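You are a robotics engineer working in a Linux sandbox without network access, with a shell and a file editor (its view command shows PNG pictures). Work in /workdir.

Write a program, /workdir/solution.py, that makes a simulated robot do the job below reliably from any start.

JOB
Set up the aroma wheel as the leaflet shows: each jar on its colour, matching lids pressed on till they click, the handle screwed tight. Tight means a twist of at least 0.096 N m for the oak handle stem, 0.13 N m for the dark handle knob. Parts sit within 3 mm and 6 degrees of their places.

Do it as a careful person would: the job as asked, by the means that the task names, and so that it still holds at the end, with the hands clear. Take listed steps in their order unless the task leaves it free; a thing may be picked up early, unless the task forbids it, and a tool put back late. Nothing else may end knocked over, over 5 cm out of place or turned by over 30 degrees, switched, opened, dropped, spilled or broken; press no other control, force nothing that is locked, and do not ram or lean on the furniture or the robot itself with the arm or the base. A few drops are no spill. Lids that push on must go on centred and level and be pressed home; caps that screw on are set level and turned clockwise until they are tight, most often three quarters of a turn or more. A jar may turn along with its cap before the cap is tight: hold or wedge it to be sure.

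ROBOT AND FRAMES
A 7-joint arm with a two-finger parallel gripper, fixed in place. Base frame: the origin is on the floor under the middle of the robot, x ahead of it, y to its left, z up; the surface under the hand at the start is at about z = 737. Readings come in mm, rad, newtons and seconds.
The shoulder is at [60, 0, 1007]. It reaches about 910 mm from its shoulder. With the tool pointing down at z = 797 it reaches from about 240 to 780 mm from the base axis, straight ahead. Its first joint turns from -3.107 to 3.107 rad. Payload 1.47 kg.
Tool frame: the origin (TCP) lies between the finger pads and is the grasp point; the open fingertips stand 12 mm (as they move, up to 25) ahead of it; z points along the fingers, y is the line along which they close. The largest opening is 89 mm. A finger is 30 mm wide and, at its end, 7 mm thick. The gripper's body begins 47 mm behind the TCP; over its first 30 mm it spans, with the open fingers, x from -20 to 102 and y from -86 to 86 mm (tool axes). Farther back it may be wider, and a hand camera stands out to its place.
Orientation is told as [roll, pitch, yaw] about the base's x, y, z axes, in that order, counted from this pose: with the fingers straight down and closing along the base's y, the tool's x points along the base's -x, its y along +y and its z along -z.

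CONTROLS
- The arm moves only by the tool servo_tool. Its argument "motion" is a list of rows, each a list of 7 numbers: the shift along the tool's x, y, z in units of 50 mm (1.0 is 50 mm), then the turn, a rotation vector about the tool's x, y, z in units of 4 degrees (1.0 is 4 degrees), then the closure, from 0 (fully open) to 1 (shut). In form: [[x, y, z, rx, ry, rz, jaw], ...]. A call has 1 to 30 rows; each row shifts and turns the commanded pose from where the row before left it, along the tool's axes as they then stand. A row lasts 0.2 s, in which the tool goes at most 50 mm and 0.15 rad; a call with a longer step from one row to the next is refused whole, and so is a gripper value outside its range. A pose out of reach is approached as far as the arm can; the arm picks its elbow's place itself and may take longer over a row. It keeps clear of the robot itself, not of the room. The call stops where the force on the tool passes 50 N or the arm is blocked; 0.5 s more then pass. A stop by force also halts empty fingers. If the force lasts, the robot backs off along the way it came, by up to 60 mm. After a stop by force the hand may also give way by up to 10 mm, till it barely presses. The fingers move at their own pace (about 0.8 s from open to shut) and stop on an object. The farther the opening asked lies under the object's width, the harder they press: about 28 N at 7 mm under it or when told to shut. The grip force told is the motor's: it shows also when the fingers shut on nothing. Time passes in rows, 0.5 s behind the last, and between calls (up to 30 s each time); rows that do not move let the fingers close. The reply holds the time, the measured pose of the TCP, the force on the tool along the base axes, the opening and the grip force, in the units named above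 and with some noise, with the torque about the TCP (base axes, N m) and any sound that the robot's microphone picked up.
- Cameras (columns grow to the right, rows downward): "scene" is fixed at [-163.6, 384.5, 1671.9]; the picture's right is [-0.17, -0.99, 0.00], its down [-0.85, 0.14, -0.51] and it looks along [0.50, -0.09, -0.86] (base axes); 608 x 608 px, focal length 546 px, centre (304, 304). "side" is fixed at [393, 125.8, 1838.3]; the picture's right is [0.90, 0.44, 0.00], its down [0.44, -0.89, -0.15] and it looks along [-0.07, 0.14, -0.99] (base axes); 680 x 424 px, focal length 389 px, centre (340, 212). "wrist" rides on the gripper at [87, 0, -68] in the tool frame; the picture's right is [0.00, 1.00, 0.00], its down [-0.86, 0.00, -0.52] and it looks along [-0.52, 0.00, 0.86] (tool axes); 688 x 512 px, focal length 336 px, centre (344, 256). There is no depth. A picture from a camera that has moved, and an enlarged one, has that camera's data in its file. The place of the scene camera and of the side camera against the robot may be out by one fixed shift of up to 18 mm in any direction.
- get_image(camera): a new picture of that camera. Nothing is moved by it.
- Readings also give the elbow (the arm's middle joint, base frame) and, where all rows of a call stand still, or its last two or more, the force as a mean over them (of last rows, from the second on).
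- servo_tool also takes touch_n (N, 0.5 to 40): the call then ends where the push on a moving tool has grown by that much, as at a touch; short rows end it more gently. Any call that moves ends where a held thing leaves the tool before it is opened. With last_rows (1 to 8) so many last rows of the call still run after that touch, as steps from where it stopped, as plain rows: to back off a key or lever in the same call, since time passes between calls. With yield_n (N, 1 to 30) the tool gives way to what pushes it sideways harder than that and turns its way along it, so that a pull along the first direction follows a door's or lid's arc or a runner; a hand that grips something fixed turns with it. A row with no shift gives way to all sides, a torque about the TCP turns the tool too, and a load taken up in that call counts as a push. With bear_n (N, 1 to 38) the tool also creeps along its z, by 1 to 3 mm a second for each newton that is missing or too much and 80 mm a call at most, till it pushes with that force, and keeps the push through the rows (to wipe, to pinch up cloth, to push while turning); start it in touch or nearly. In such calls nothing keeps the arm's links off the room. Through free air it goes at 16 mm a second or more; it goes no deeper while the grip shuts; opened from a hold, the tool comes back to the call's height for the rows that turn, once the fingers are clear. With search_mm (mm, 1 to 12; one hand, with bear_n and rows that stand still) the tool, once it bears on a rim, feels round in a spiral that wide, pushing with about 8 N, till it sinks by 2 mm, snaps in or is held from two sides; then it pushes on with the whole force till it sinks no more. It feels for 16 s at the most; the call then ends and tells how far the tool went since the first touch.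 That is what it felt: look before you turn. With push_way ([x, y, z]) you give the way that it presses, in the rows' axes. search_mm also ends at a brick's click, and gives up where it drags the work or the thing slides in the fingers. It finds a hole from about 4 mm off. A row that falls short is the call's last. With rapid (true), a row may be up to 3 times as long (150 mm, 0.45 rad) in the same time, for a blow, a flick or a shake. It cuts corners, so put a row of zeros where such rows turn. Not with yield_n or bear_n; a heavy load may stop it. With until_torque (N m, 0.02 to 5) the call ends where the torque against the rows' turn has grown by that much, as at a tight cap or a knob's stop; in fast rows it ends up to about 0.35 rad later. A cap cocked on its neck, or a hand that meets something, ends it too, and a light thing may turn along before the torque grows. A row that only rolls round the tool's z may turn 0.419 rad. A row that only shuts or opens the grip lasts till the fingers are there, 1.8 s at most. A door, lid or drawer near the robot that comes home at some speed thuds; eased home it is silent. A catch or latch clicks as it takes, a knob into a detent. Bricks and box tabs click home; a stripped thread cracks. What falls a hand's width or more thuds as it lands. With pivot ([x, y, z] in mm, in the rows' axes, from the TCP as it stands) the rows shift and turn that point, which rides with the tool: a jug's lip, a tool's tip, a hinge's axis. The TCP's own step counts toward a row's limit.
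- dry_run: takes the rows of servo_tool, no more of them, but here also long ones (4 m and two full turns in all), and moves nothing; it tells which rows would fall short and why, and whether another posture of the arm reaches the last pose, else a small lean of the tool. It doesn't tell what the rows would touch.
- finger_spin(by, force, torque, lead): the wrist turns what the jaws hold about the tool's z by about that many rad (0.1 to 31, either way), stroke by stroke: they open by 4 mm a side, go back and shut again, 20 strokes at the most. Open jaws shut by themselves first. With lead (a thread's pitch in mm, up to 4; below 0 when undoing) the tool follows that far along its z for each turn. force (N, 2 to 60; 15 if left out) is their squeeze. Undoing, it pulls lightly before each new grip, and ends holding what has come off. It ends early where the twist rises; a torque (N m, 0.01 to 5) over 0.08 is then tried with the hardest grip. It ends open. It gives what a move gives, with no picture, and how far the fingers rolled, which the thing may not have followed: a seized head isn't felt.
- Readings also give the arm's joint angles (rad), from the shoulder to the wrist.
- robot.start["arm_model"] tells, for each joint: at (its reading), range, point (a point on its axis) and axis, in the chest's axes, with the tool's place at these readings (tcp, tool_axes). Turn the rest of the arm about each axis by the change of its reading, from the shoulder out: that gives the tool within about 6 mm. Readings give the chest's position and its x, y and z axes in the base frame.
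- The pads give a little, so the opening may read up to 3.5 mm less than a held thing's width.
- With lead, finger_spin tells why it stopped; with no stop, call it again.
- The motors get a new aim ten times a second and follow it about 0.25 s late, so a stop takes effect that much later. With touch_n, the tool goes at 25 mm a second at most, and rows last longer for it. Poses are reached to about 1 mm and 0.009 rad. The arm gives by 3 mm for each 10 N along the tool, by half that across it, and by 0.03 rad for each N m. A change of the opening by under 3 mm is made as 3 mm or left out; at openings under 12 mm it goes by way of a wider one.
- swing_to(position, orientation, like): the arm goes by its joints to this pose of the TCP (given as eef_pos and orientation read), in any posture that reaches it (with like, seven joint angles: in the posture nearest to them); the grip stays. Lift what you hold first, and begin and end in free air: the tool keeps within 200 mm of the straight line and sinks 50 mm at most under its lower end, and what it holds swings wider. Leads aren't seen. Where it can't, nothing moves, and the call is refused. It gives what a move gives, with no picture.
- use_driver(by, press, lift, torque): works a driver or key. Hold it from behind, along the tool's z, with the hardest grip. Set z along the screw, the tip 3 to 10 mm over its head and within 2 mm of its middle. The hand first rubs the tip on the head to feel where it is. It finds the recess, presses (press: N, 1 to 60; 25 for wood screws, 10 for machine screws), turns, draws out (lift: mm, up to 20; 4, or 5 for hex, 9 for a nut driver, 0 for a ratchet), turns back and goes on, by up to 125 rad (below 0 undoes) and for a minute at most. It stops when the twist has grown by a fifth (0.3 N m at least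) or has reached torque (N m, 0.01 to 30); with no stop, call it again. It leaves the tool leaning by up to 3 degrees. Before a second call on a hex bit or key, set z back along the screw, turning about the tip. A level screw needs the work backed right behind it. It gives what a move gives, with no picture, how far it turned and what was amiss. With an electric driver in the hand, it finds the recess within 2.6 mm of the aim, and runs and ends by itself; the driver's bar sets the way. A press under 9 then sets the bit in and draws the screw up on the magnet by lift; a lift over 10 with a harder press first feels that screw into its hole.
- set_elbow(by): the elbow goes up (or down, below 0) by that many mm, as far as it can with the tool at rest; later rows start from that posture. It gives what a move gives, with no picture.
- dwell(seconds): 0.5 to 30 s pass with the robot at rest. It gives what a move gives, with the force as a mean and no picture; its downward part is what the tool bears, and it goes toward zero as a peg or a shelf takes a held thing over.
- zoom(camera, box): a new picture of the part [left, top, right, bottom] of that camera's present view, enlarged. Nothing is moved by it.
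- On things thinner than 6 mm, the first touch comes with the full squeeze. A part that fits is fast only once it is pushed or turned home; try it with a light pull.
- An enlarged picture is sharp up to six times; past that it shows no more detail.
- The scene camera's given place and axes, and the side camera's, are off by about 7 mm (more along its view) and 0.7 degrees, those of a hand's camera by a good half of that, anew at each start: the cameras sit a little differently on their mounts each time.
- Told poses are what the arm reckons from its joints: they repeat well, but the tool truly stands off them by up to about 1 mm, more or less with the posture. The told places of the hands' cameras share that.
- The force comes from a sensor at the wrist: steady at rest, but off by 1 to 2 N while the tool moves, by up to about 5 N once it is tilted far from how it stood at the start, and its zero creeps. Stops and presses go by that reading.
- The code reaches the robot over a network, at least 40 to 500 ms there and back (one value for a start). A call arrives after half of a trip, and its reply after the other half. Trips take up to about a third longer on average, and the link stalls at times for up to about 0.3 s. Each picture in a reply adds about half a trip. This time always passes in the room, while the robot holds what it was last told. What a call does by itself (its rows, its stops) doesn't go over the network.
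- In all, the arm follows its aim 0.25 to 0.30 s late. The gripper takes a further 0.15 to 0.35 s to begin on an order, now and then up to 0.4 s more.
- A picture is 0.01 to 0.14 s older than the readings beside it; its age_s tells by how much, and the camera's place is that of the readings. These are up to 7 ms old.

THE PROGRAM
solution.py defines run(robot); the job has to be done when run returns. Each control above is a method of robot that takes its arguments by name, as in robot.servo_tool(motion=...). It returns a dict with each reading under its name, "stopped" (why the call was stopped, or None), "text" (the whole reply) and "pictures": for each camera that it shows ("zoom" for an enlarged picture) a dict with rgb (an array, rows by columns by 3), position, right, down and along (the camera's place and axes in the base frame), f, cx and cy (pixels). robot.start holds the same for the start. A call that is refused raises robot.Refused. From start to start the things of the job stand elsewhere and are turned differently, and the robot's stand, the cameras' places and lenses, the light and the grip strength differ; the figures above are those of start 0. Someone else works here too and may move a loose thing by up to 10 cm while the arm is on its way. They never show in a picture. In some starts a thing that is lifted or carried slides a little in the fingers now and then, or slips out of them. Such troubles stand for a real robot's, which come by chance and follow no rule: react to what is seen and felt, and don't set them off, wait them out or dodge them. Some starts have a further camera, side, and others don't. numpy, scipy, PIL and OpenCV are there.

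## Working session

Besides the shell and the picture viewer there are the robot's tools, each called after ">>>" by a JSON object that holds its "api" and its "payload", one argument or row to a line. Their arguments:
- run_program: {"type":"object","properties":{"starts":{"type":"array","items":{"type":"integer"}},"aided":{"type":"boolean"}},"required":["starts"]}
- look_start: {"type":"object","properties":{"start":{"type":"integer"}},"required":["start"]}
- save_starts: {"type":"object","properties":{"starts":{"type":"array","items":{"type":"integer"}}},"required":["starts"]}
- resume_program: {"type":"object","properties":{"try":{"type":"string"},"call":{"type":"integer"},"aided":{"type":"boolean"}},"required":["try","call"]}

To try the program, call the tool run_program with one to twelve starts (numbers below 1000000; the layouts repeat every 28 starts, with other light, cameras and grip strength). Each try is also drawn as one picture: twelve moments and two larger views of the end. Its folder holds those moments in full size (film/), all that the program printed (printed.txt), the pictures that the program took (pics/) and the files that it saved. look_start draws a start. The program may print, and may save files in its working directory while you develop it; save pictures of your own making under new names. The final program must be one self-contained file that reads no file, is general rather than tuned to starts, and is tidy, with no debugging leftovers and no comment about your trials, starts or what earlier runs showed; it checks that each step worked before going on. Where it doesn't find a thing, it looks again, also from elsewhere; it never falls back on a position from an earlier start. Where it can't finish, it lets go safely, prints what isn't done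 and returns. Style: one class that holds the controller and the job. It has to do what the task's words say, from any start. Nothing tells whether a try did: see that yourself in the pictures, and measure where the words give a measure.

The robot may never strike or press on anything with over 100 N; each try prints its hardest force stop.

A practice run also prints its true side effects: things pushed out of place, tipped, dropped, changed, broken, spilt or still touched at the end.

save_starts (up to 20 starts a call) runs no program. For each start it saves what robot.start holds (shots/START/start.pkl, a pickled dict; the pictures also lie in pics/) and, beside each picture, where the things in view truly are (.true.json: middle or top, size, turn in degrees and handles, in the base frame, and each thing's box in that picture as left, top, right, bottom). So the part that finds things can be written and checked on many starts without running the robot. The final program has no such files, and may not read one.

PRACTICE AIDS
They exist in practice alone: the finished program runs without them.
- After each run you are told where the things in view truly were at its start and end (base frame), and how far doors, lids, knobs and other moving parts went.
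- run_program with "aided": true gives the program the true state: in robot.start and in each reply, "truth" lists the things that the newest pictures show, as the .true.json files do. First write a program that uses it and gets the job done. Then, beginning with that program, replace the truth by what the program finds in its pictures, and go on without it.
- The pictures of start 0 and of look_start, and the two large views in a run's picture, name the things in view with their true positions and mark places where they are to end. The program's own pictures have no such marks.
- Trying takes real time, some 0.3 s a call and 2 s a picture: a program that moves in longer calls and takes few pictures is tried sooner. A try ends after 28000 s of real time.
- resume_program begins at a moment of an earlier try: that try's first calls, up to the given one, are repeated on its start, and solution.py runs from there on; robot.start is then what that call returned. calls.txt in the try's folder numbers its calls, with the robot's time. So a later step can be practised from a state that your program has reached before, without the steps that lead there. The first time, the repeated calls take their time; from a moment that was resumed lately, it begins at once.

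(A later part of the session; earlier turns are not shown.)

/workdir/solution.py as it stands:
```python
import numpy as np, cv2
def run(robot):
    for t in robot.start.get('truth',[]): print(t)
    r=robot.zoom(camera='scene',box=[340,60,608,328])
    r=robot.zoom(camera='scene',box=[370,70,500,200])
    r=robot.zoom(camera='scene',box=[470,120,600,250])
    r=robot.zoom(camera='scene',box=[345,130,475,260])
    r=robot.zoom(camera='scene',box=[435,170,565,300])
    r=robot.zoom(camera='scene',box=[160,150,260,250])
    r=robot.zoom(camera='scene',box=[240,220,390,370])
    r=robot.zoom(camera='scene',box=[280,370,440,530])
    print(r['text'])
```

```bash
cd /workdir; cat > dev/mont.py <<'E'
import sys,cv2,numpy as np
out,cols,w=sys.argv[1],int(sys.argv[2]),int(sys.argv[3])
ims=[]
for f in sys.argv[4:]:
    im=cv2.imread(f); im=cv2.resize(im,(w,int(im.shape[0]*w/im.shape[1])),interpolation=cv2.INTER_AREA if w<im.shape[1] else cv2.INTER_CUBIC)
    cv2.putText(im,f.split('/')[-1][:-4],(4,14),0,.5,(0,0,255),1); ims.append(im)
h=max(i.shape[0] for i in ims)
ims=[np.pad(i,((0,h-i.shape[0]),(0,0),(0,0))) for i in ims]
while len(ims)%cols: ims.append(ims[0]*0)
cv2.imwrite(out,np.vstack([np.hstack(ims[i:i+cols]) for i in range(0,len(ims),cols)]))
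E
python3 dev/mont.py dev/m.jpg 2 760 runs/003_start5/pics/00[2-5]_zoom.png; python3 dev/mont.py dev/m2.jpg 2 608 runs/003_start5/pics/00[1678]_zoom.png
```

```text
(no output)
```

View /workdir/dev/m.jpg

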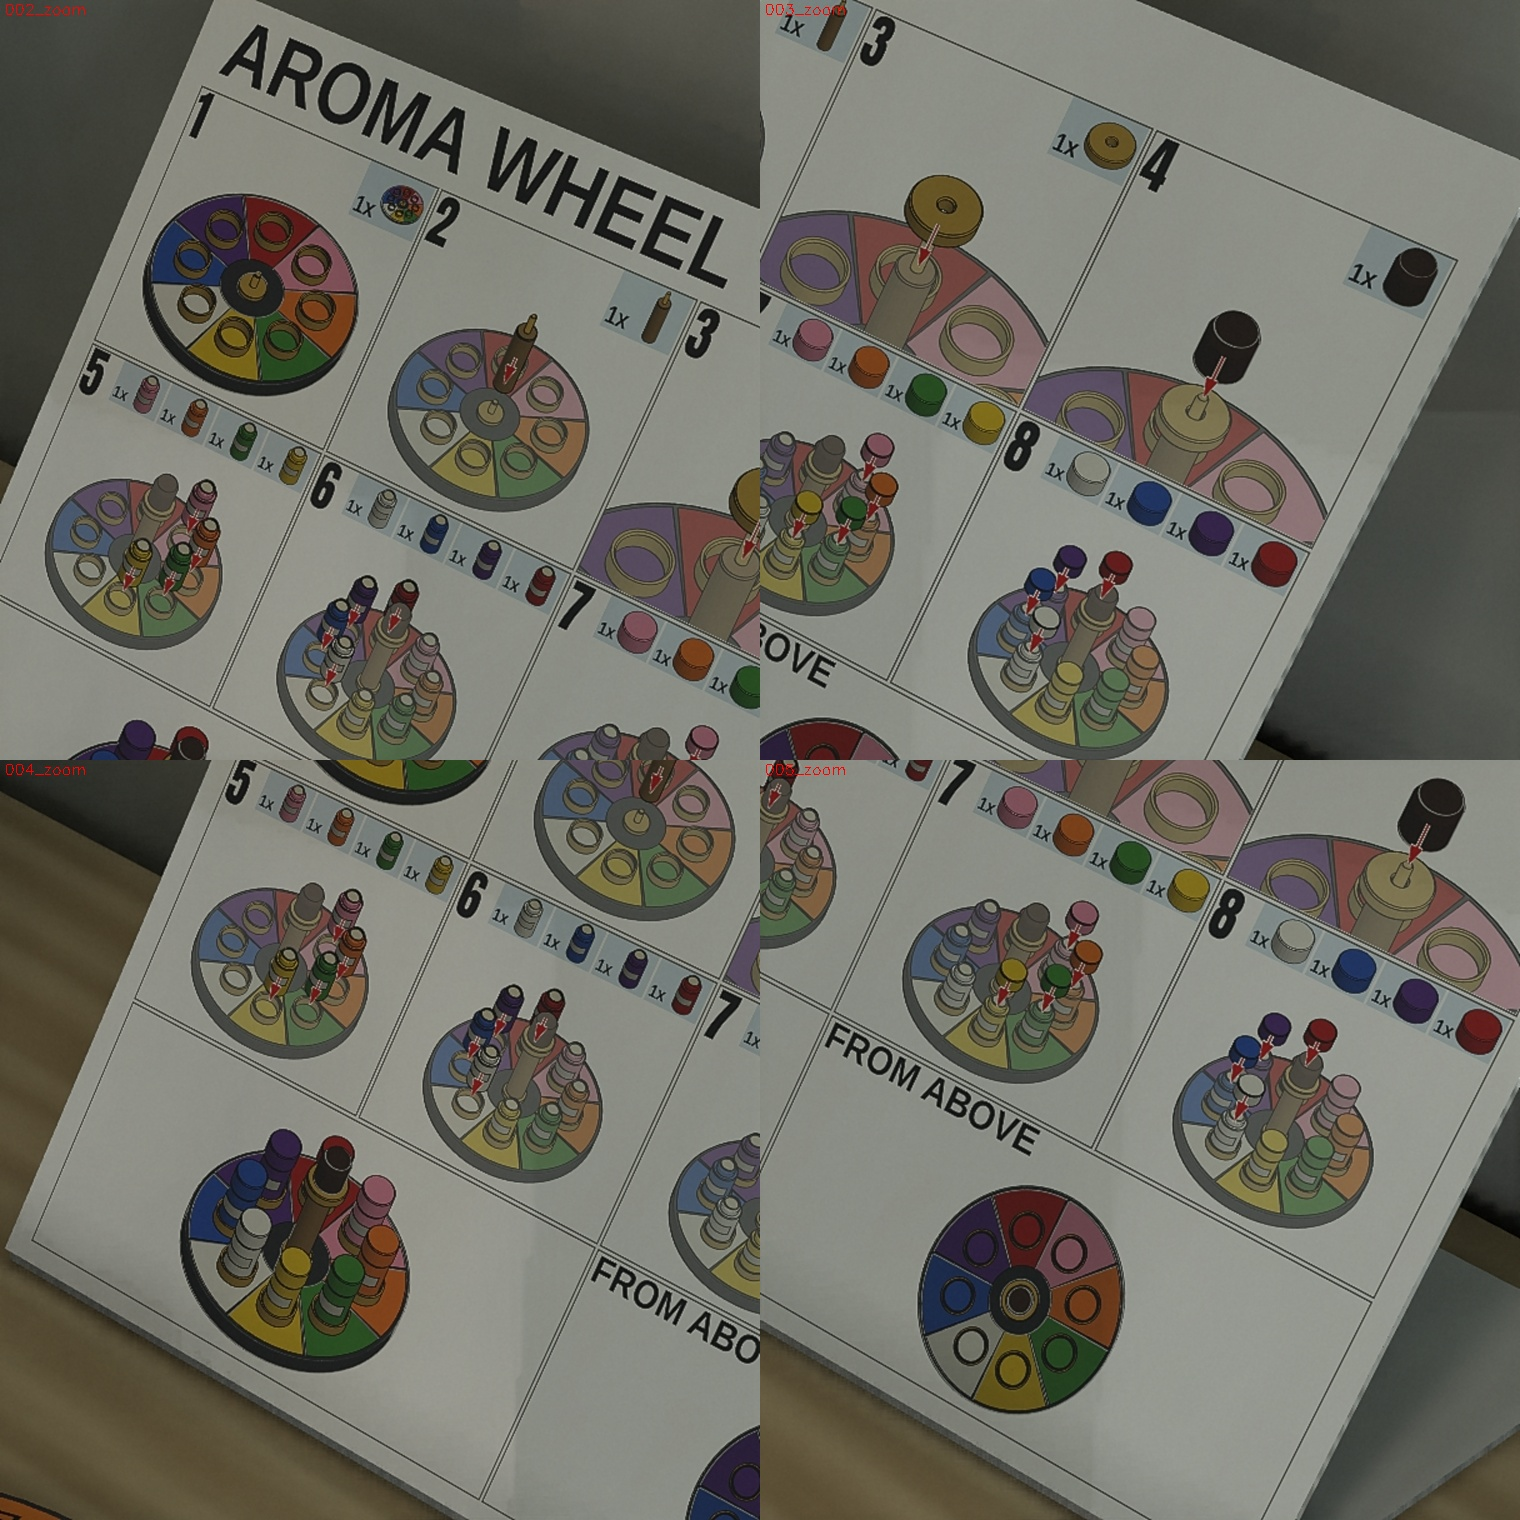

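View /workdir/dev/m2.jpg

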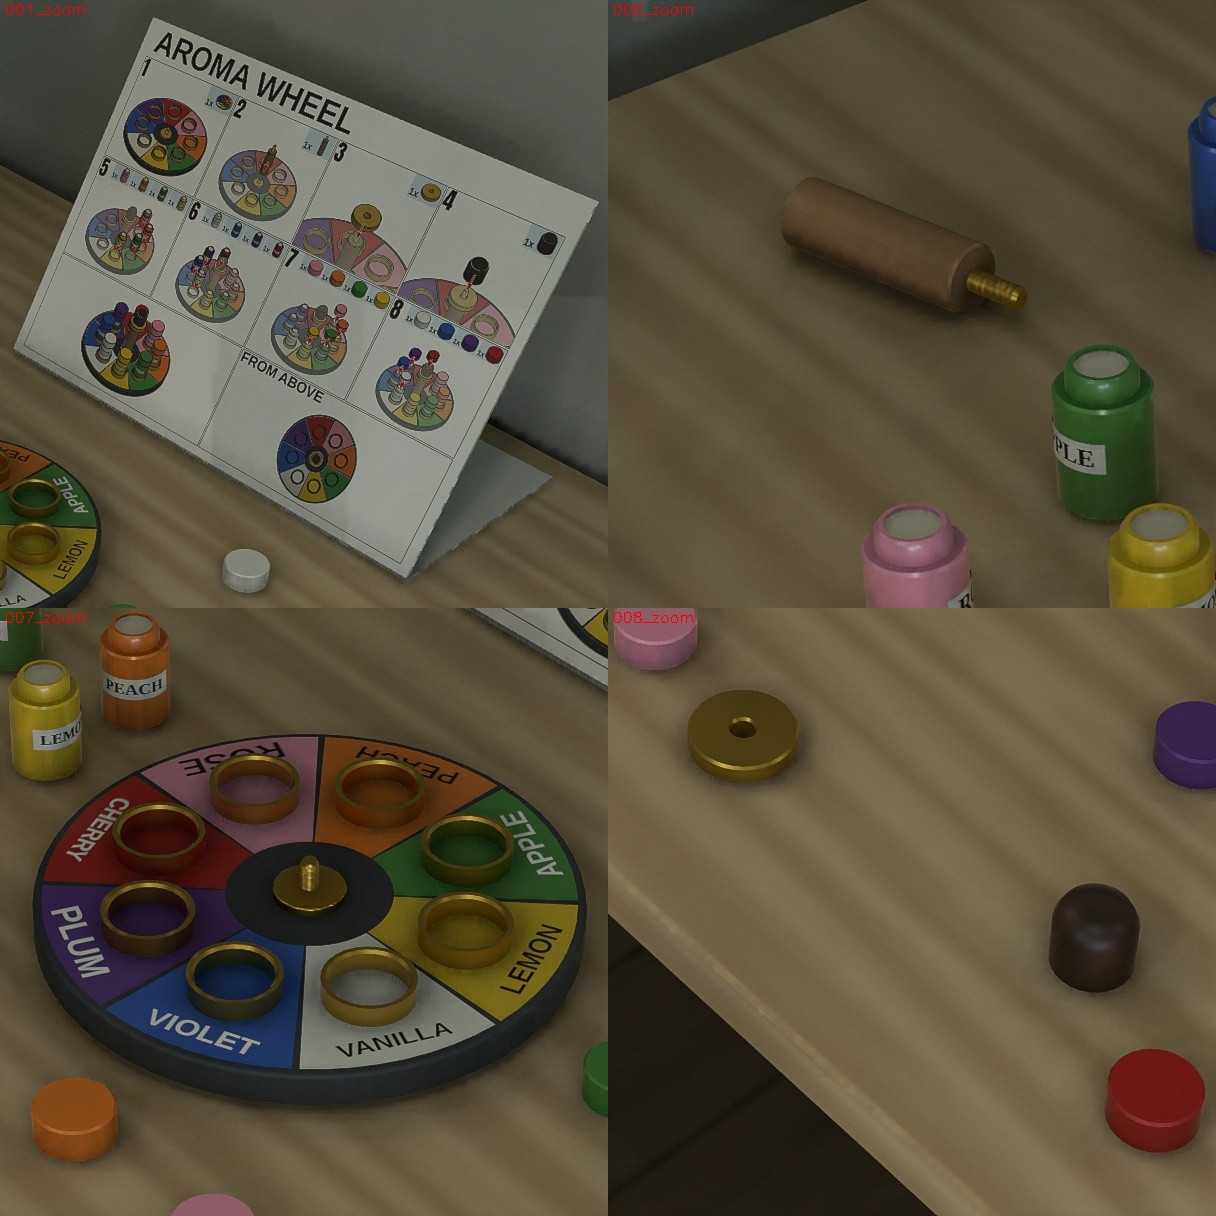

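```bash
cd /workdir; python3 dev/mont.py dev/m.jpg 4 500 $(for i in $(seq 6 27); do echo shots/$i/pics/000_side.png; done);  python3 dev/mont.py dev/m2.jpg 6 330 $(for i in $(seq 0 27); do echo shots/$i/pics/000_wrist.png; done)
```

```text
(no output)
```

View /workdir/dev/m.jpg

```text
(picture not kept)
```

View /workdir/dev/m2.jpg

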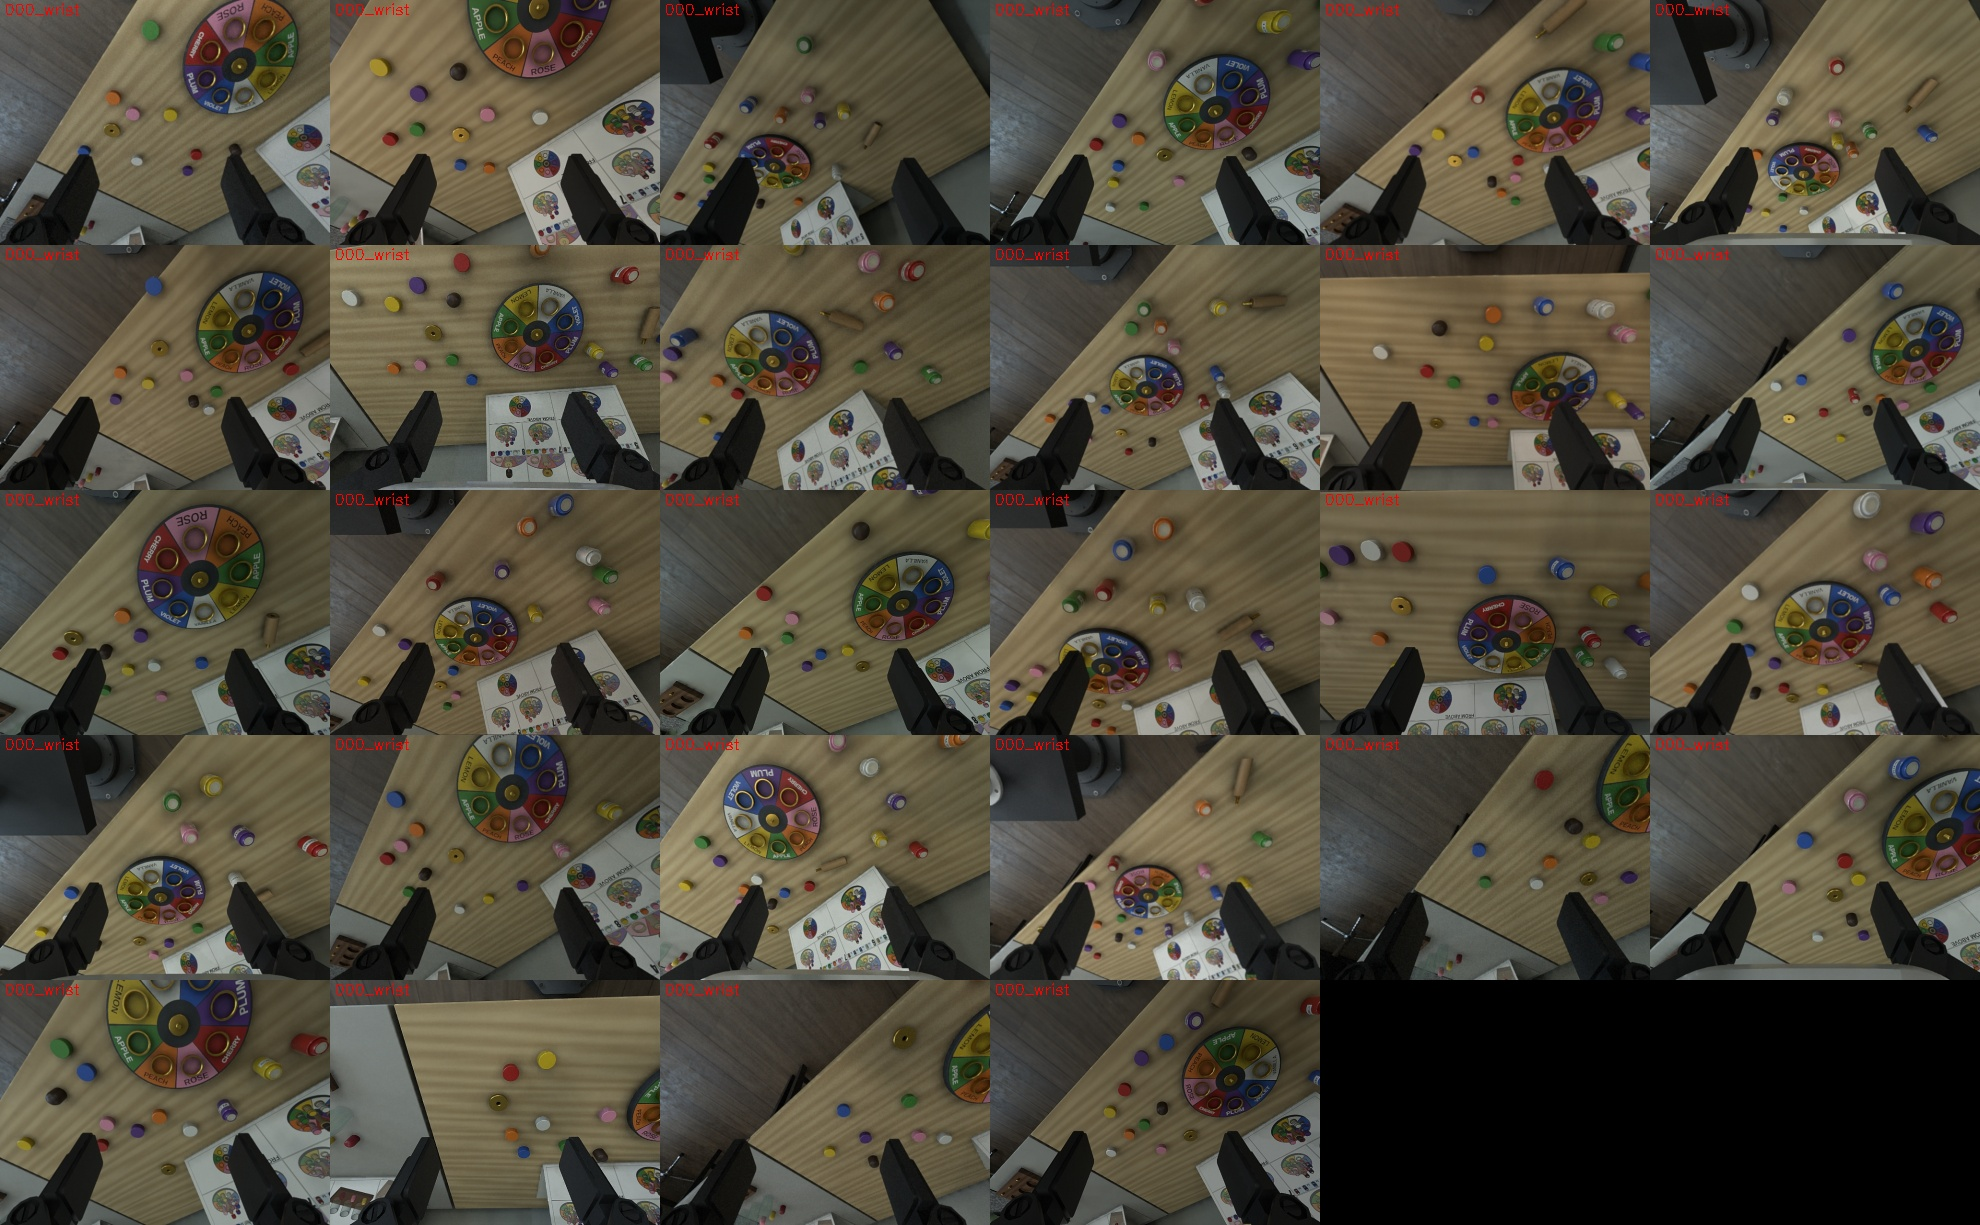

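```bash
cd /workdir; cat > /tmp/a.py <<'E'
import pickle,numpy as np
from scipy.spatial.transform import Rotation as Ro
for i in range(0,28,3):
    s=pickle.load(open(f'shots/{i}/start.pkl','rb'))
    R=Ro.from_euler('xyz',s['orientation']).as_matrix()@np.diag([-1,1,-1.])
    p=s['pictures']['wrist']
    print(i,np.round(R.T@(p['position']-s['eef_pos']),1),np.round(R.T@p['along'],3),np.round(R.T@p['right'],3),s['joint angles'])
E
python3 /tmp/a.py
cat > dev/base.py <<'E'
import numpy as np, cv2, pickle, time
from scipy.spatial.transform import Rotation as Ro
R0=np.diag([-1.,1,-1])
def Rz(a): return Ro.from_euler('z',a).as_matrix()
def frame(head,tilt=0.):
    # head: direction of tool x (camera side); tilt>0: fingers lean toward camera side
    x=np.array([np.cos(head),np.sin(head),0]);z=np.array([0,0,-1.])
    x,z=x*np.cos(tilt)-z*np.sin(tilt),z*np.cos(tilt)+x*np.sin(tilt)
    return np.c_[x,np.cross(z,x),z]
class B:
    def __init__(s,robot):
        s.r=robot;s.take(robot.start);s.jaw=1-robot.start['width']/88.7;s.jaw=min(1,max(0,s.jaw));s.log=[]
    def take(s,o):
        s.o=o
        if 'eef_pos' in o:
            s.p=np.array(o['eef_pos']);s.R=Ro.from_euler('xyz',o['orientation']).as_matrix()@R0
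        return o
    def rows(s,p,R,step=40,turn=.14,jaw=None):
        rv=Ro.from_matrix(s.R.T@R).as_rotvec();d=np.array(p)-s.p
        n=int(max(1,np.ceil(np.linalg.norm(d)/step),np.ceil(np.linalg.norm(rv)/turn)))
        out=[];Rc=s.R
        for i in range(n):
            out.append([*(Rc.T@d/n/50),*(np.degrees(rv/n)/4),s.jaw]);Rc=Rc@Ro.from_rotvec(rv/n).as_matrix()
        return np.array(out).tolist()
    def go(s,p,R=None,step=40,**kw):
        R=s.R if R is None else R
        while True:
            rows=s.rows(p,R,step)
            o=s.take(s.r.servo_tool(motion=rows[:30],**kw))
            if len(rows)<=30 or o['stopped']: break
        print('go',np.round(p,1),'err',np.round(s.p-p,1),np.round(Ro.from_matrix(s.R@R.T).as_rotvec(),3),o['stopped'],o['joint angles'],o['contact_force'],list(o['pictures']))
        return o
    def grip(s,w):
        s.jaw=float(np.clip(1-w/88.7,0,1))
        o=s.take(s.r.servo_tool(motion=[[0]*6+[s.jaw]]))
        print('grip',w,o['width'],o['finger_force'],o['eef_pos'],o['contact_force'])
        return o
    def pic(s,cam='wrist',box=None):
        o=s.r.get_image(camera=cam) if box is None else s.r.zoom(camera=cam,box=[int(b) for b in box])
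        p=list(o['pictures'].values())[0]
        s.log.append(dict(p,p=s.p,R=s.R,cam=cam,box=box,width=s.o['width'],truth=o.get('truth')))
        return o
    def at(s,cam,P,half=50):
        c=s.r.start['pictures'][cam] if cam in s.r.start['pictures'] else s.r.get_image(camera=cam)['pictures'][cam]
        d=np.array(P)-c['position'];z=d@c['along']
        u=c['cx']+c['f']*(d@c['right'])/z;v=c['cy']+c['f']*(d@c['down'])/z
        return s.pic(cam,[u-half,v-half,u+half,v+half])
    def save(s): pickle.dump(s.log,open('log.pkl','wb'))
E
cat dev/base.py > solution.py; cat >> solution.py <<'E'
def run(robot):
    b=B(robot);t=time.time()
    W=np.array([400,468,740.]);az=np.arctan2(468,340)
    def view(P,head,tilt,dist):
        R=frame(head,tilt);al=R@[-.517,0,.856]
        b.go(np.array(P)-al*dist-R@[87,0,-68],R)
        return b.pic()
    print(robot.dry_run(motion=b.rows(W+[0,0,200],frame(az+1.6)))['text'])
    o=view(W,az+1.6,.3,280);print(b.o['text']);print(o['text'],o.keys())
    view(W,az,.3,280)
    view(W,az-1.6,.3,280)
    view(W,az-1.6,-.3,280)
    view(W,az,-.1,200)
    print(b.pic('wrist',[244,150,444,300])['text'])
    for w in (70,50,44,34,20,0,89):
        b.grip(w);b.pic()
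        if w in(44,89): b.at('scene',b.p+[0,0,50],70)
    view([437,215,740],0.3,0,170)
    view([570,110,740],0.1,0,190)
    view([570,110,740],0.1,-.4,190)
    view([570,110,740],0.1,.3,400)
    view([150,600,740],1.2,.3,400)
    view([120,730,740],1.4,0.3,220)
    view([160,420,760],1.4,-.3,200)
    b.save();print(time.time()-t)
E
```

```text
0 [ 86.9   0.  -68.7] [-0.517 -0.     0.856] [-0.  1.  0.] [0.899, -0.164, -0.374, 1.986, -0.061, 1.309, -2.597]
3 [ 86.8   0.1 -68.5] [-0.517  0.002  0.856] [-0.001  1.    -0.002] [0.86, -0.374, 0.002, 2.276, 0.0, 1.239, -2.279]
6 [ 86.9  -0.2 -68.6] [-0.517  0.001  0.856] [-0.002  1.    -0.002] [0.757, -0.225, -0.103, 2.025, -0.023, 1.34, -2.478]
9 [ 86.9   0.  -68.3] [-0.516  0.     0.857] [0.002 1.    0.001] [1.049, -0.255, 0.003, 1.969, 0.0, 1.428, -2.089]
12 [ 86.7  -0.1 -68.1] [-0.519  0.001  0.855] [ 0.  1. -0.] [0.714, -0.122, -0.007, 2.159, 0.002, 1.107, -2.433]
15 [ 87.2   0.1 -68.6] [-0.516 -0.     0.857] [-0.001  1.    -0.   ] [1.147, -0.155, 0.005, 2.14, 0.0, 1.161, -1.99]
18 [ 87.   -0.3 -68. ] [-0.518 -0.001  0.855] [-0.001  1.     0.001] [1.447, -0.281, 0.007, 2.243, 0.002, 1.18, -1.689]
21 [ 87.   -0.1 -68.5] [-0.516  0.001  0.857] [ 0.  1. -0.] [1.459, -0.19, 0.009, 1.89, 0.0, 1.442, -1.672]
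24 [ 86.9   0.1 -68.6] [-0.517 -0.001  0.856] [-0.001  1.     0.   ] [0.449, -0.044, 0.003, 2.019, 0.0, 1.166, -2.688]
27 [ 86.8  -0.2 -68.3] [-0.517 -0.001  0.856] [-0.     1.     0.001] [0.838, -0.232, -0.206, 2.016, -0.049, 1.354, -2.494]
```

>>> {"api": "run_program", "payload": {
  "starts": [5]
}}

```text
start 5: the program ran to its end; ended at 58 s after 42 calls; force stops 0; side effects: none; picture: runs/004_start5/film.png
truly, at the start (base frame, mm): aroma wheel middle [400.0, 468.0, 758.0], turned 51.0 degrees; lemon aroma jar middle [265.0, 568.0, 765.0], turned 56.0 degrees; apple aroma jar middle [228.0, 651.0, 765.0], turned -51.0 degrees; peach aroma jar middle [297.0, 613.0, 765.0], turned 9.0 degrees; rose aroma jar middle [192.0, 556.0, 765.0], turned 113.0 degrees; cherry aroma jar middle [60.0, 549.0, 765.0], turned 115.0 degrees; plum aroma jar middle [188.0, 397.0, 765.0], turned -73.0 degrees; violet aroma jar middle [238.0, 812.0, 765.0], turned -153.0 degrees; vanilla aroma jar middle [130.0, 432.0, 765.0], turned -59.0 degrees; brass collar middle [437.0, 215.0, 744.0], turned 38.0 degrees; yellow jar lid middle [641.0, 304.0, 748.0], turned 116.0 degrees; green jar lid middle [542.0, 382.0, 748.0], turned 179.0 degrees; orange jar lid middle [328.0, 323.0, 748.0], turned -138.0 degrees; pink jar lid middle [393.0, 265.0, 748.0], turned -154.0 degrees; red jar lid middle [606.0, 60.0, 748.0], turned 108.0 degrees; purple jar lid middle [614.0, 235.0, 748.0], turned -87.0 degrees
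truly, at the end (base frame, mm): aroma wheel middle [400.0, 468.0, 758.0], turned 51.0 degrees; lemon aroma jar middle [265.0, 568.0, 765.0], turned 56.0 degrees; apple aroma jar middle [228.0, 651.0, 765.0], turned -51.0 degrees; peach aroma jar middle [297.0, 613.0, 765.0], turned 9.0 degrees; rose aroma jar middle [192.0, 556.0, 765.0], turned 113.0 degrees; cherry aroma jar middle [60.0, 549.0, 765.0], turned 115.0 degrees; plum aroma jar middle [188.0, 397.0, 765.0], turned -73.0 degrees; violet aroma jar middle [238.0, 812.0, 765.0], turned -153.0 degrees; vanilla aroma jar middle [130.0, 432.0, 765.0], turned -59.0 degrees; brass collar middle [437.0, 215.0, 744.0], turned 38.0 degrees; yellow jar lid middle [641.0, 304.0, 748.0], turned 116.0 degrees; green jar lid middle [542.0, 382.0, 748.0], turned 179.0 degrees; orange jar lid middle [328.0, 323.0, 748.0], turned -138.0 degrees; pink jar lid middle [393.0, 265.0, 748.0], turned -154.0 degrees; red jar lid middle [606.0, 60.0, 748.0], turned 108.0 degrees; purple jar lid middle [614.0, 235.0, 748.0], turned -87.0 degrees

clock: 2.9
eef_pos: [396.6, 470.9, 921.4]
orientation: [-0.003, 0.304, -0.595]
contact_force: [-0.6, -0.3, 0.3]
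torque: [0.04, -0.1, -0.03]
width: 88.8
finger_force: 0.0
joint angles: [1.056, 0.449, -0.265, 1.602, 0.447, 1.196, -1.918]
elbow: [156.8, 144.0, 1249.1]
joints allow a turn about the tool's z of: [5.236, -1.222]
chest position: [0.3, -0.2, 1007.1]
chest axes: [[1.0, 0.0, 0.0], [0.0, 1.0, 0.0], [0.0, 0.0, 1.0]]
taken dict_keys(['stopped', 'text', 'taken', 'pictures'])
go [402.6 471.6 921.1] err [-0.2 -1.  -0.3] [ 0.004 -0.005 -0.001] None [1.47, 0.265, -0.557, 1.997, 0.23, 0.625, -0.157] [0.2, 0.2, 0.0] []
go [403.5 465.3 921.1] err [-0.9  0.7 -0.7] [-0.008 -0.003 -0.004] None [1.761, 0.62, -0.92, 1.618, 0.192, 1.136, 1.517] [0.6, 0.4, -0.3] []
go [483.8 403.3 886.9] err [-0.2  0.3 -0.5] [0.009 0.004 0.001] None [1.155, 0.618, -0.661, 1.552, 0.689, 1.278, 0.951] [-0.4, -0.5, -0.5] []
go [415.6 489.5 841. ] err [ 2.1 -0.4  0.3] [-0.003 -0.002  0.   ] None [1.265, 0.714, -0.445, 1.442, 0.304, 1.161, -0.178] [0.0, -0.3, 0.0] []
3.41 times; it has an f, cx and cy of its own
grip 70 69.9 0.2 [417.7, 489.3, 841.3] [0.0, 0.0, 0.0]
grip 50 50.0 0.1 [417.7, 489.2, 841.3] [0.0, 0.0, 0.1]
grip 44 44.0 0.1 [417.7, 489.3, 841.3] [-0.1, 0.2, 0.2]
grip 34 34.0 0.0 [417.7, 489.3, 841.3] [-0.2, 0.1, 0.2]
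grip 20 20.0 0.1 [417.7, 489.3, 841.3] [-0.2, 0.3, 0.1]
grip 0 0.0 17.7 [417.7, 489.3, 841.3] [0.0, 0.2, 0.2]
grip 89 88.8 0.1 [417.7, 489.3, 841.3] [-0.1, 0.2, 0.2]
go [437.9 215.3 817.5] err [-1.5 -0.4  0.5] [ 0.005 -0.    -0.   ] None [1.269, 0.171, -0.749, 2.367, 0.199, 0.654, 0.07] [0.1, 0.4, -0.3] []
go [581.2 111.1 834.6] err [ 1.   0.1 -0.4] [-0.009 -0.001 -0.004] None [0.901, 0.499, -0.759, 1.937, 0.431, 0.876, -0.176] [-0.2, 0.7, 0.1] []
go [617.  114.7 822.8] err [-0.8 -0.2  0.3] [0.002 0.002 0.004] None [0.546, 0.93, -0.604, 1.178, 0.452, 1.578, -0.148] [-0.5, -0.4, -0.2] []
go [ 603.2  113.3 1037.5] err [ 0. -0. -0.] [ 0.002  0.004 -0.002] None [1.08, 0.054, -0.881, 1.892, 0.016, 0.92, 0.099] [0.2, 0.1, -0.1] []
go [ 162.1  631.1 1037.5] err [-0.4  0.2 -2.5] [-0.002 -0.004 -0.003] None [1.639, 0.34, -0.25, 1.513, 0.016, 1.005, 0.209] [-0.1, -0.5, -0.4] []
go [118.3 720.1 862.8] err [1.  0.1 0.7] [ 0.004 -0.001 -0.   ] None [1.6, 0.773, -0.15, 1.328, 0.105, 0.745, 0.042] [0.2, -0.2, -0.5] []
go [167.8 465.5 853.7] err [-0.5  0.1  0.7] [-0.001  0.004  0.002] None [1.511, 0.393, -0.182, 1.834, 0.054, 1.222, -0.096] [0.4, 0.2, 0.0] []
38.35966515541077
```

```bash
cd /workdir; ls runs/004_start5 runs/004_start5/pics | grep -v json | tr '\n' ' '; head -5 runs/004_start5/printed.txt; cd runs/004_start5/pics; python3 /workdir/dev/mont.py /workdir/dev/m.jpg 3 660 $(ls *.png | grep -v 000_ | sed -n '1p;3p;4p;5p;6p;9p;10p;13p;15p'); python3 /workdir/dev/mont.py /workdir/dev/m2.jpg 3 660 $(ls *.png | tail -7)
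```

```text
runs/004_start5: calls.txt film film.png log.pkl pics printed.txt solution.py  runs/004_start5/pics: 000_scene.png 000_side.png 000_wrist.png 003_wrist.png 006_wrist.png 008_wrist.png 011_wrist.png 013_wrist.png 014_zoom.png 017_wrist.png 019_wrist.png 022_wrist.png 023_zoom.png 025_wrist.png 027_wrist.png 030_wrist.png 032_wrist.png 033_zoom.png 036_wrist.png 038_wrist.png 040_wrist.png 043_wrist.png 046_wrist.png 048_wrist.png 051_wrist.png every row is in reach
go [396.3 470.5 921.1] err [0.3 0.4 0.3] [-0.     0.005  0.005] None [1.056, 0.449, -0.265, 1.602, 0.447, 1.196, -1.918] [-0.6, -0.3, 0.3] []
clock: 2.9
eef_pos: [396.6, 470.9, 921.4]
orientation: [-0.003, 0.304, -0.595]
```

View /workdir/dev/m.jpg

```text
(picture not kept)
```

View /workdir/dev/m2.jpg

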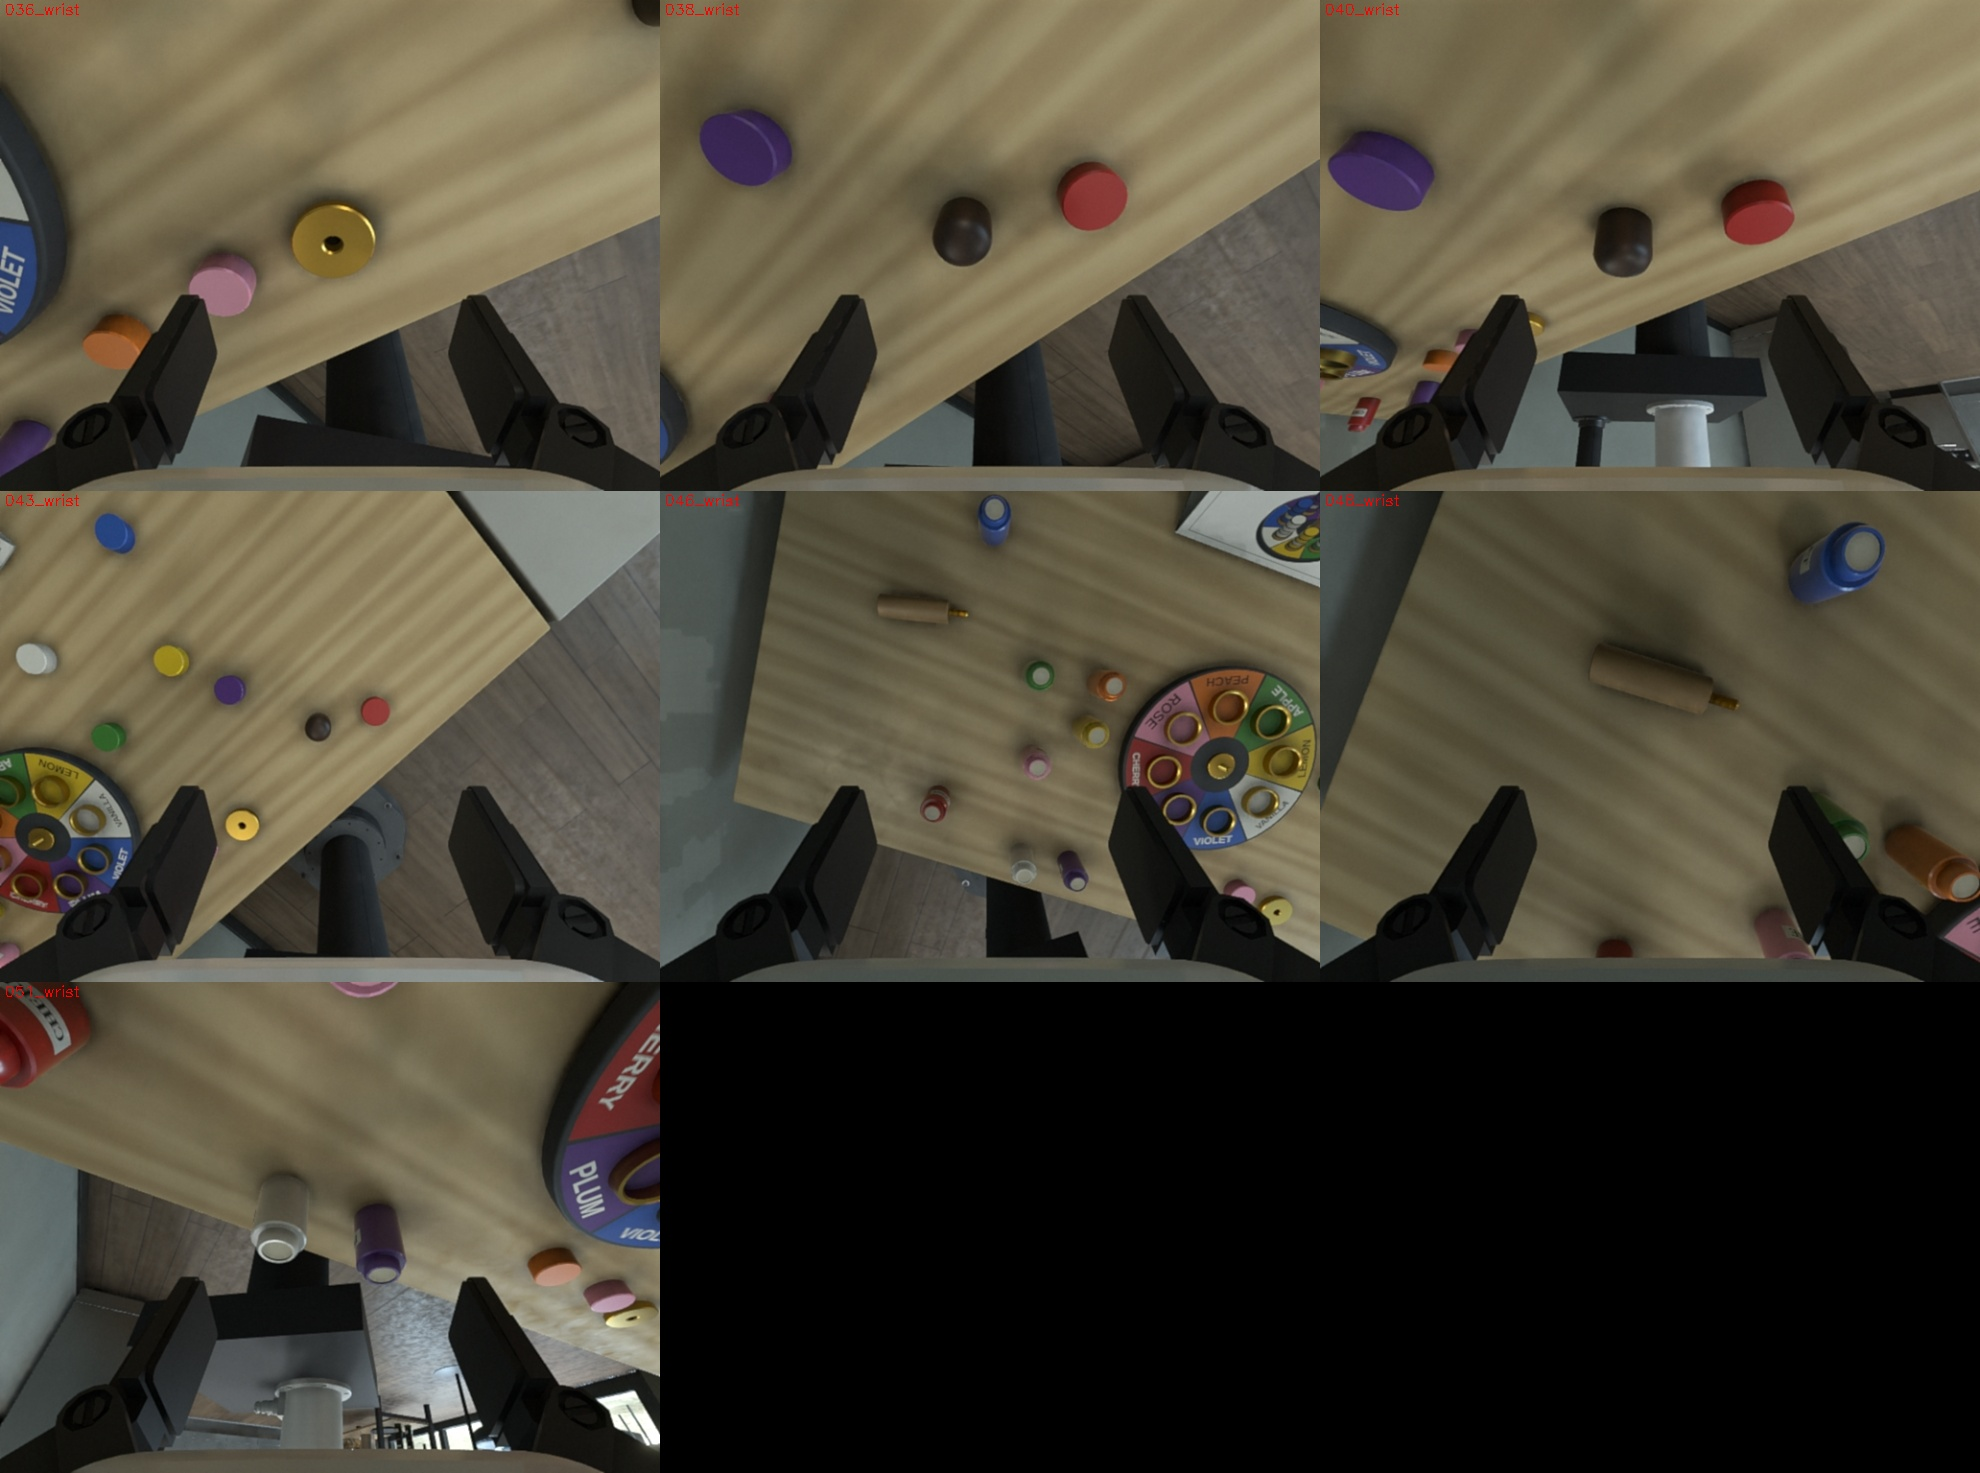

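```bash
cd /workdir; cat > dev/cal.py <<'E'
import pickle,numpy as np,cv2
from scipy.spatial.transform import Rotation as Ro
from scipy.optimize import least_squares
def cam(pic,fix=np.zeros(8)):
    A=np.c_[pic['right'],pic['down'],pic['along']];u,_,vt=np.linalg.svd(A);A=u@vt
    return dict(o=pic['position']+A@fix[:3],A=A@Ro.from_rotvec(fix[3:6]).as_matrix(),f=pic['f']*(1+fix[6]),c=np.array([pic['cx'],pic['cy']])-.5,k=fix[7])
def proj(c,P):
    q=(P-c['o'])@c['A'];x=q[...,:2]/q[...,2:]
    return c['c']+c['f']*x*(1+c['k']*(x**2).sum(-1,keepdims=True))
def back(c,uv,z):
    d=c['A']@np.r_[(np.array(uv)-c['c'])/c['f'],1];return c['o']+d*(z-c['o'][2])/d[2]
def samp(im,uv): return cv2.remap(im,uv[...,0].astype('f4'),uv[...,1].astype('f4'),cv2.INTER_CUBIC,borderMode=cv2.BORDER_REPLICATE)
def model(w,g):
    P=[];N=[]
    a=np.radians(np.arange(0,360,45)[:,None]+np.arange(-18,19,6)).ravel()+w[3];e=np.c_[np.cos(a),np.sin(a),0*a]
    P.append(e*g[0]);N.append(e)
    a=np.radians(np.arange(0,360,45)[:,None]+np.arange(-20,21,2.5)).ravel()+w[3];e=np.c_[np.cos(a),np.sin(a),0*a]
    P.append(e*g[1]);N.append(-e)
    for k in range(8):
        a=w[3]+np.radians(22.5+45*k);e=np.array([np.cos(a),np.sin(a),0]);n=np.array([-e[1],e[0],0])
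        r=np.arange(40,112,6.)[:,None]
        for s in(1,-1): P.append(r*e+s*n*(g[2]*r/100+g[3]));N.append(s*n+0*r)
    return np.vstack(P)+w[:3],np.vstack(N)
def meas(im,c,P,N,rng):
    uv=proj(c,P);t=proj(c,P+np.cross(N,[0,0,.1]))-uv;n=t[:,::-1]*[1,-1];n/=np.linalg.norm(n,axis=1)[:,None]
    n*=np.sign(((proj(c,P+N*.1)-uv)*n).sum(1))[:,None]
    s=np.arange(-rng,rng+.01,.25);v=samp(im,uv[:,None]+n[:,None]*s[:,None]).max(2)
    g=v[:,4:]-v[:,:-4];s=s[2:-2];i=g[:,1:-1].argmax(1)+1;r=np.arange(len(i))
    a,b,d=g[r,i-1],g[r,i],g[r,i+1];off=s[i]+.125*(a-d)/np.minimum(a-2*b+d,-1e-6)
    ok=(b>6)&(b>=a)&(b>=d)&(uv>5).all(1)&(uv<[680,480]).all(1)&((uv[:,1]<300)|(abs(uv[:,0]-344)<115))
    return uv+n*off[:,None],n,ok
def calib(pics,w0,free=(),verbose=True,g0=[35,115,.8,0]):
    x=np.r_[w0,np.zeros(8),g0]
    sig=np.r_[1e3,1e3,1e3,10,5,5,5,.02,.02,.02,1e-6,1e-6,[1e-4]*4]
    for i in free: sig[i]=10
    x0=x.copy();ims=[cv2.GaussianBlur(p['rgb'].astype('f4'),(0,0),.6) for p in pics]
    for rng in(12,8,4,2.5,2.5):
        P,N=model(x[:4],x[12:]);M=[meas(im,cam(p,x[4:12]),P,N,rng) for im,p in zip(ims,pics)]
        def res(x,sp=False):
            P,_=model(x[:4],x[12:]);r=[((proj(cam(p,x[4:12]),P)-m[0])*m[1]).sum(1)[m[2]] for p,m in zip(pics,M)]
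            return r if sp else np.concatenate(r+[(x-x0)/sig])
        x=least_squares(res,x,loss='soft_l1',f_scale=rng/10,x_scale='jac').x
    if verbose: print(np.round(x,4).tolist(),[(len(r),round(np.median(abs(r)),2)) for r in res(x,True)])
    return x
if __name__=='__main__':
    L=pickle.load(open('runs/004_start5/log.pkl','rb'))[:5]
    for w in (51,51+22.5):
      calib(L,[400,468,756,np.radians(w)],(12,13,14,15))
    calib(L,[400,468,756,np.radians(51)],(10,12,13,14,15))
    calib(L,[400,468,756,np.radians(51)],(10,11,12,13,14,15))
E
python3 dev/cal.py | sed 's/np.float64//g'
```

```text
[400.6043, 468.1429, 758.8769, 0.8861, -0.9752, 5.333, -5.4821, 0.0098, 0.0015, -0.0002, -0.0, 0.0, 35.8708, 114.3902, -5.5684, 6.5649] [(200, (0.17)), (202, (0.24)), (200, (0.12)), (209, (0.18)), (177, (0.14))]
[400.5689, 468.1172, 758.9512, 1.276, -0.9636, 5.4412, -5.3374, 0.01, 0.0015, -0.0008, -0.0, 0.0, 35.8206, 114.3035, 0.806, 0.3984] [(369, (0.14)), (370, (0.21)), (369, (0.13)), (347, (0.17)), (350, (0.16))]
[400.6077, 468.1406, 758.8839, 0.8823, -0.9484, 5.3257, -5.4244, 0.0098, 0.0014, -0.0002, -0.0002, 0.0, 35.8596, 114.3874, -10.5491, 11.7897] [(199, (0.15)), (201, (0.23)), (200, (0.11)), (206, (0.19)), (170, (0.15))]
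[400.6048, 468.1262, 758.9071, 0.8861, -0.9263, 5.4641, -6.2763, 0.0102, 0.0013, -0.0005, -0.0002, 0.0071, 35.9765, 114.586, -10.2004, 11.6061] [(201, (0.16)), (198, (0.22)), (201, (0.13)), (208, (0.17)), (173, (0.14))]
```

```bash
cd /workdir; cat > /tmp/a.py <<'E'
import sys;sys.path.insert(0,'dev')
from cal import *
L=pickle.load(open('runs/004_start5/log.pkl','rb'));fix=np.array([-0.9636, 5.4412, -5.3374, 0.01, 0.0015, -0.0008,0,0])
k=688/660
c=cam(L[-2],fix);print('stem',back(c,[(1592-1320)*k,(662-491)*k],754),back(c,[(1738-1320)*k,(705-491)*k],754))
c=cam(L[-6],fix);print('knob',back(c,[(962-660)*k,231*k],757))
E
python3 /tmp/a.py
cat dev/base.py > solution.py; cat >> solution.py <<'E'
def run(robot):
    b=B(robot);t=time.time()
    import builtins;pr=builtins.print
    globals()['print']=lambda *a:None
    def view(P,head,tilt,dist,h=58):
        R=frame(head,tilt);al=R@[-.517,0,.856]
        q=np.array(P)-al*dist-R@[87,0,-68]
        b.go(np.r_[b.p[:2],max(b.p[2],920)]);b.go(np.r_[q[:2],920],R);b.go(q,R);b.go(q,R)
        return b.pic('wrist',[344-h*1.34,245-h,344+h*1.34,245+h])
    view([400,468,770],0,-.5,200,75)
    view([570,110,757],1.2,-.55,190,43)
    view([437,215,745],0,-.4,190,43)
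    view([393,265,748],-1,-.55,190,43)
    view([60,549,765],2.8,-.55,190,50)
    view([130,720,755],1.4,.5,200,70)
    view([130,720,755],2.8,-.5,200,50)
    c=robot.start['pictures']['scene']
    P=np.array([330,200,950.]);b.go(np.r_[b.p[:2],950]);b.go(P,frame(0))
    v=P+[0,0,80]-c['position'];v/=np.linalg.norm(v)
    z=np.array([0,0,-1.]);z-=v*(z@v);z/=np.linalg.norm(z)
    b.grip(44)
    for R in (np.c_[np.cross(-v,z),-v,z],np.c_[v,np.cross(z,v),z]):
        b.go(P,R);b.go(P,R);b.at('scene',P-z*80,110)
    b.save();pr(time.time()-t)
E
```

```text
stem [ 93.19200028 784.17265328 754.        ] [180.36167796 741.67394925 754.        ]
knob [583.8933278 126.7404748 757.       ]
```

>>> {"api": "run_program", "payload": {
  "starts": [5],
  "aided": true
}}

```text
start 5: the program ran to its end; ended at 65 s after 44 calls; force stops 0; side effects: none; picture: runs/005_start5/film.png
truly, at the start (base frame, mm): aroma wheel middle [400.0, 468.0, 758.0], turned 51.0 degrees; lemon aroma jar middle [265.0, 568.0, 765.0], turned 56.0 degrees; apple aroma jar middle [228.0, 651.0, 765.0], turned -51.0 degrees; peach aroma jar middle [297.0, 613.0, 765.0], turned 9.0 degrees; rose aroma jar middle [192.0, 556.0, 765.0], turned 113.0 degrees; cherry aroma jar middle [60.0, 549.0, 765.0], turned 115.0 degrees; plum aroma jar middle [188.0, 397.0, 765.0], turned -73.0 degrees; violet aroma jar middle [238.0, 812.0, 765.0], turned -153.0 degrees; vanilla aroma jar middle [130.0, 432.0, 765.0], turned -59.0 degrees; brass collar middle [437.0, 215.0, 744.0], turned 38.0 degrees; yellow jar lid middle [641.0, 304.0, 748.0], turned 116.0 degrees; green jar lid middle [542.0, 382.0, 748.0], turned 179.0 degrees; orange jar lid middle [328.0, 323.0, 748.0],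 turned -138.0 degrees; pink jar lid middle [393.0, 265.0, 748.0], turned -154.0 degrees; red jar lid middle [606.0, 60.0, 748.0], turned 108.0 degrees; purple jar lid middle [614.0, 235.0, 748.0], turned -87.0 degrees
truly, at the end (base frame, mm): aroma wheel middle [400.0, 468.0, 758.0], turned 51.0 degrees; lemon aroma jar middle [265.0, 568.0, 765.0], turned 56.0 degrees; apple aroma jar middle [228.0, 651.0, 765.0], turned -51.0 degrees; peach aroma jar middle [297.0, 613.0, 765.0], turned 9.0 degrees; rose aroma jar middle [192.0, 556.0, 765.0], turned 113.0 degrees; cherry aroma jar middle [60.0, 549.0, 765.0], turned 115.0 degrees; plum aroma jar middle [188.0, 397.0, 765.0], turned -73.0 degrees; violet aroma jar middle [238.0, 812.0, 765.0], turned -153.0 degrees; vanilla aroma jar middle [130.0, 432.0, 765.0], turned -59.0 degrees; brass collar middle [437.0, 215.0, 744.0], turned 38.0 degrees; yellow jar lid middle [641.0, 304.0, 748.0], turned 116.0 degrees; green jar lid middle [542.0, 382.0, 748.0], turned 179.0 degrees; orange jar lid middle [328.0, 323.0, 748.0], turned -138.0 degrees; pink jar lid middle [393.0, 265.0, 748.0], turned -154.0 degrees; red jar lid middle [606.0, 60.0, 748.0], turned 108.0 degrees; purple jar lid middle [614.0, 235.0, 748.0], turned -87.0 degrees
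42.65625500679016
```

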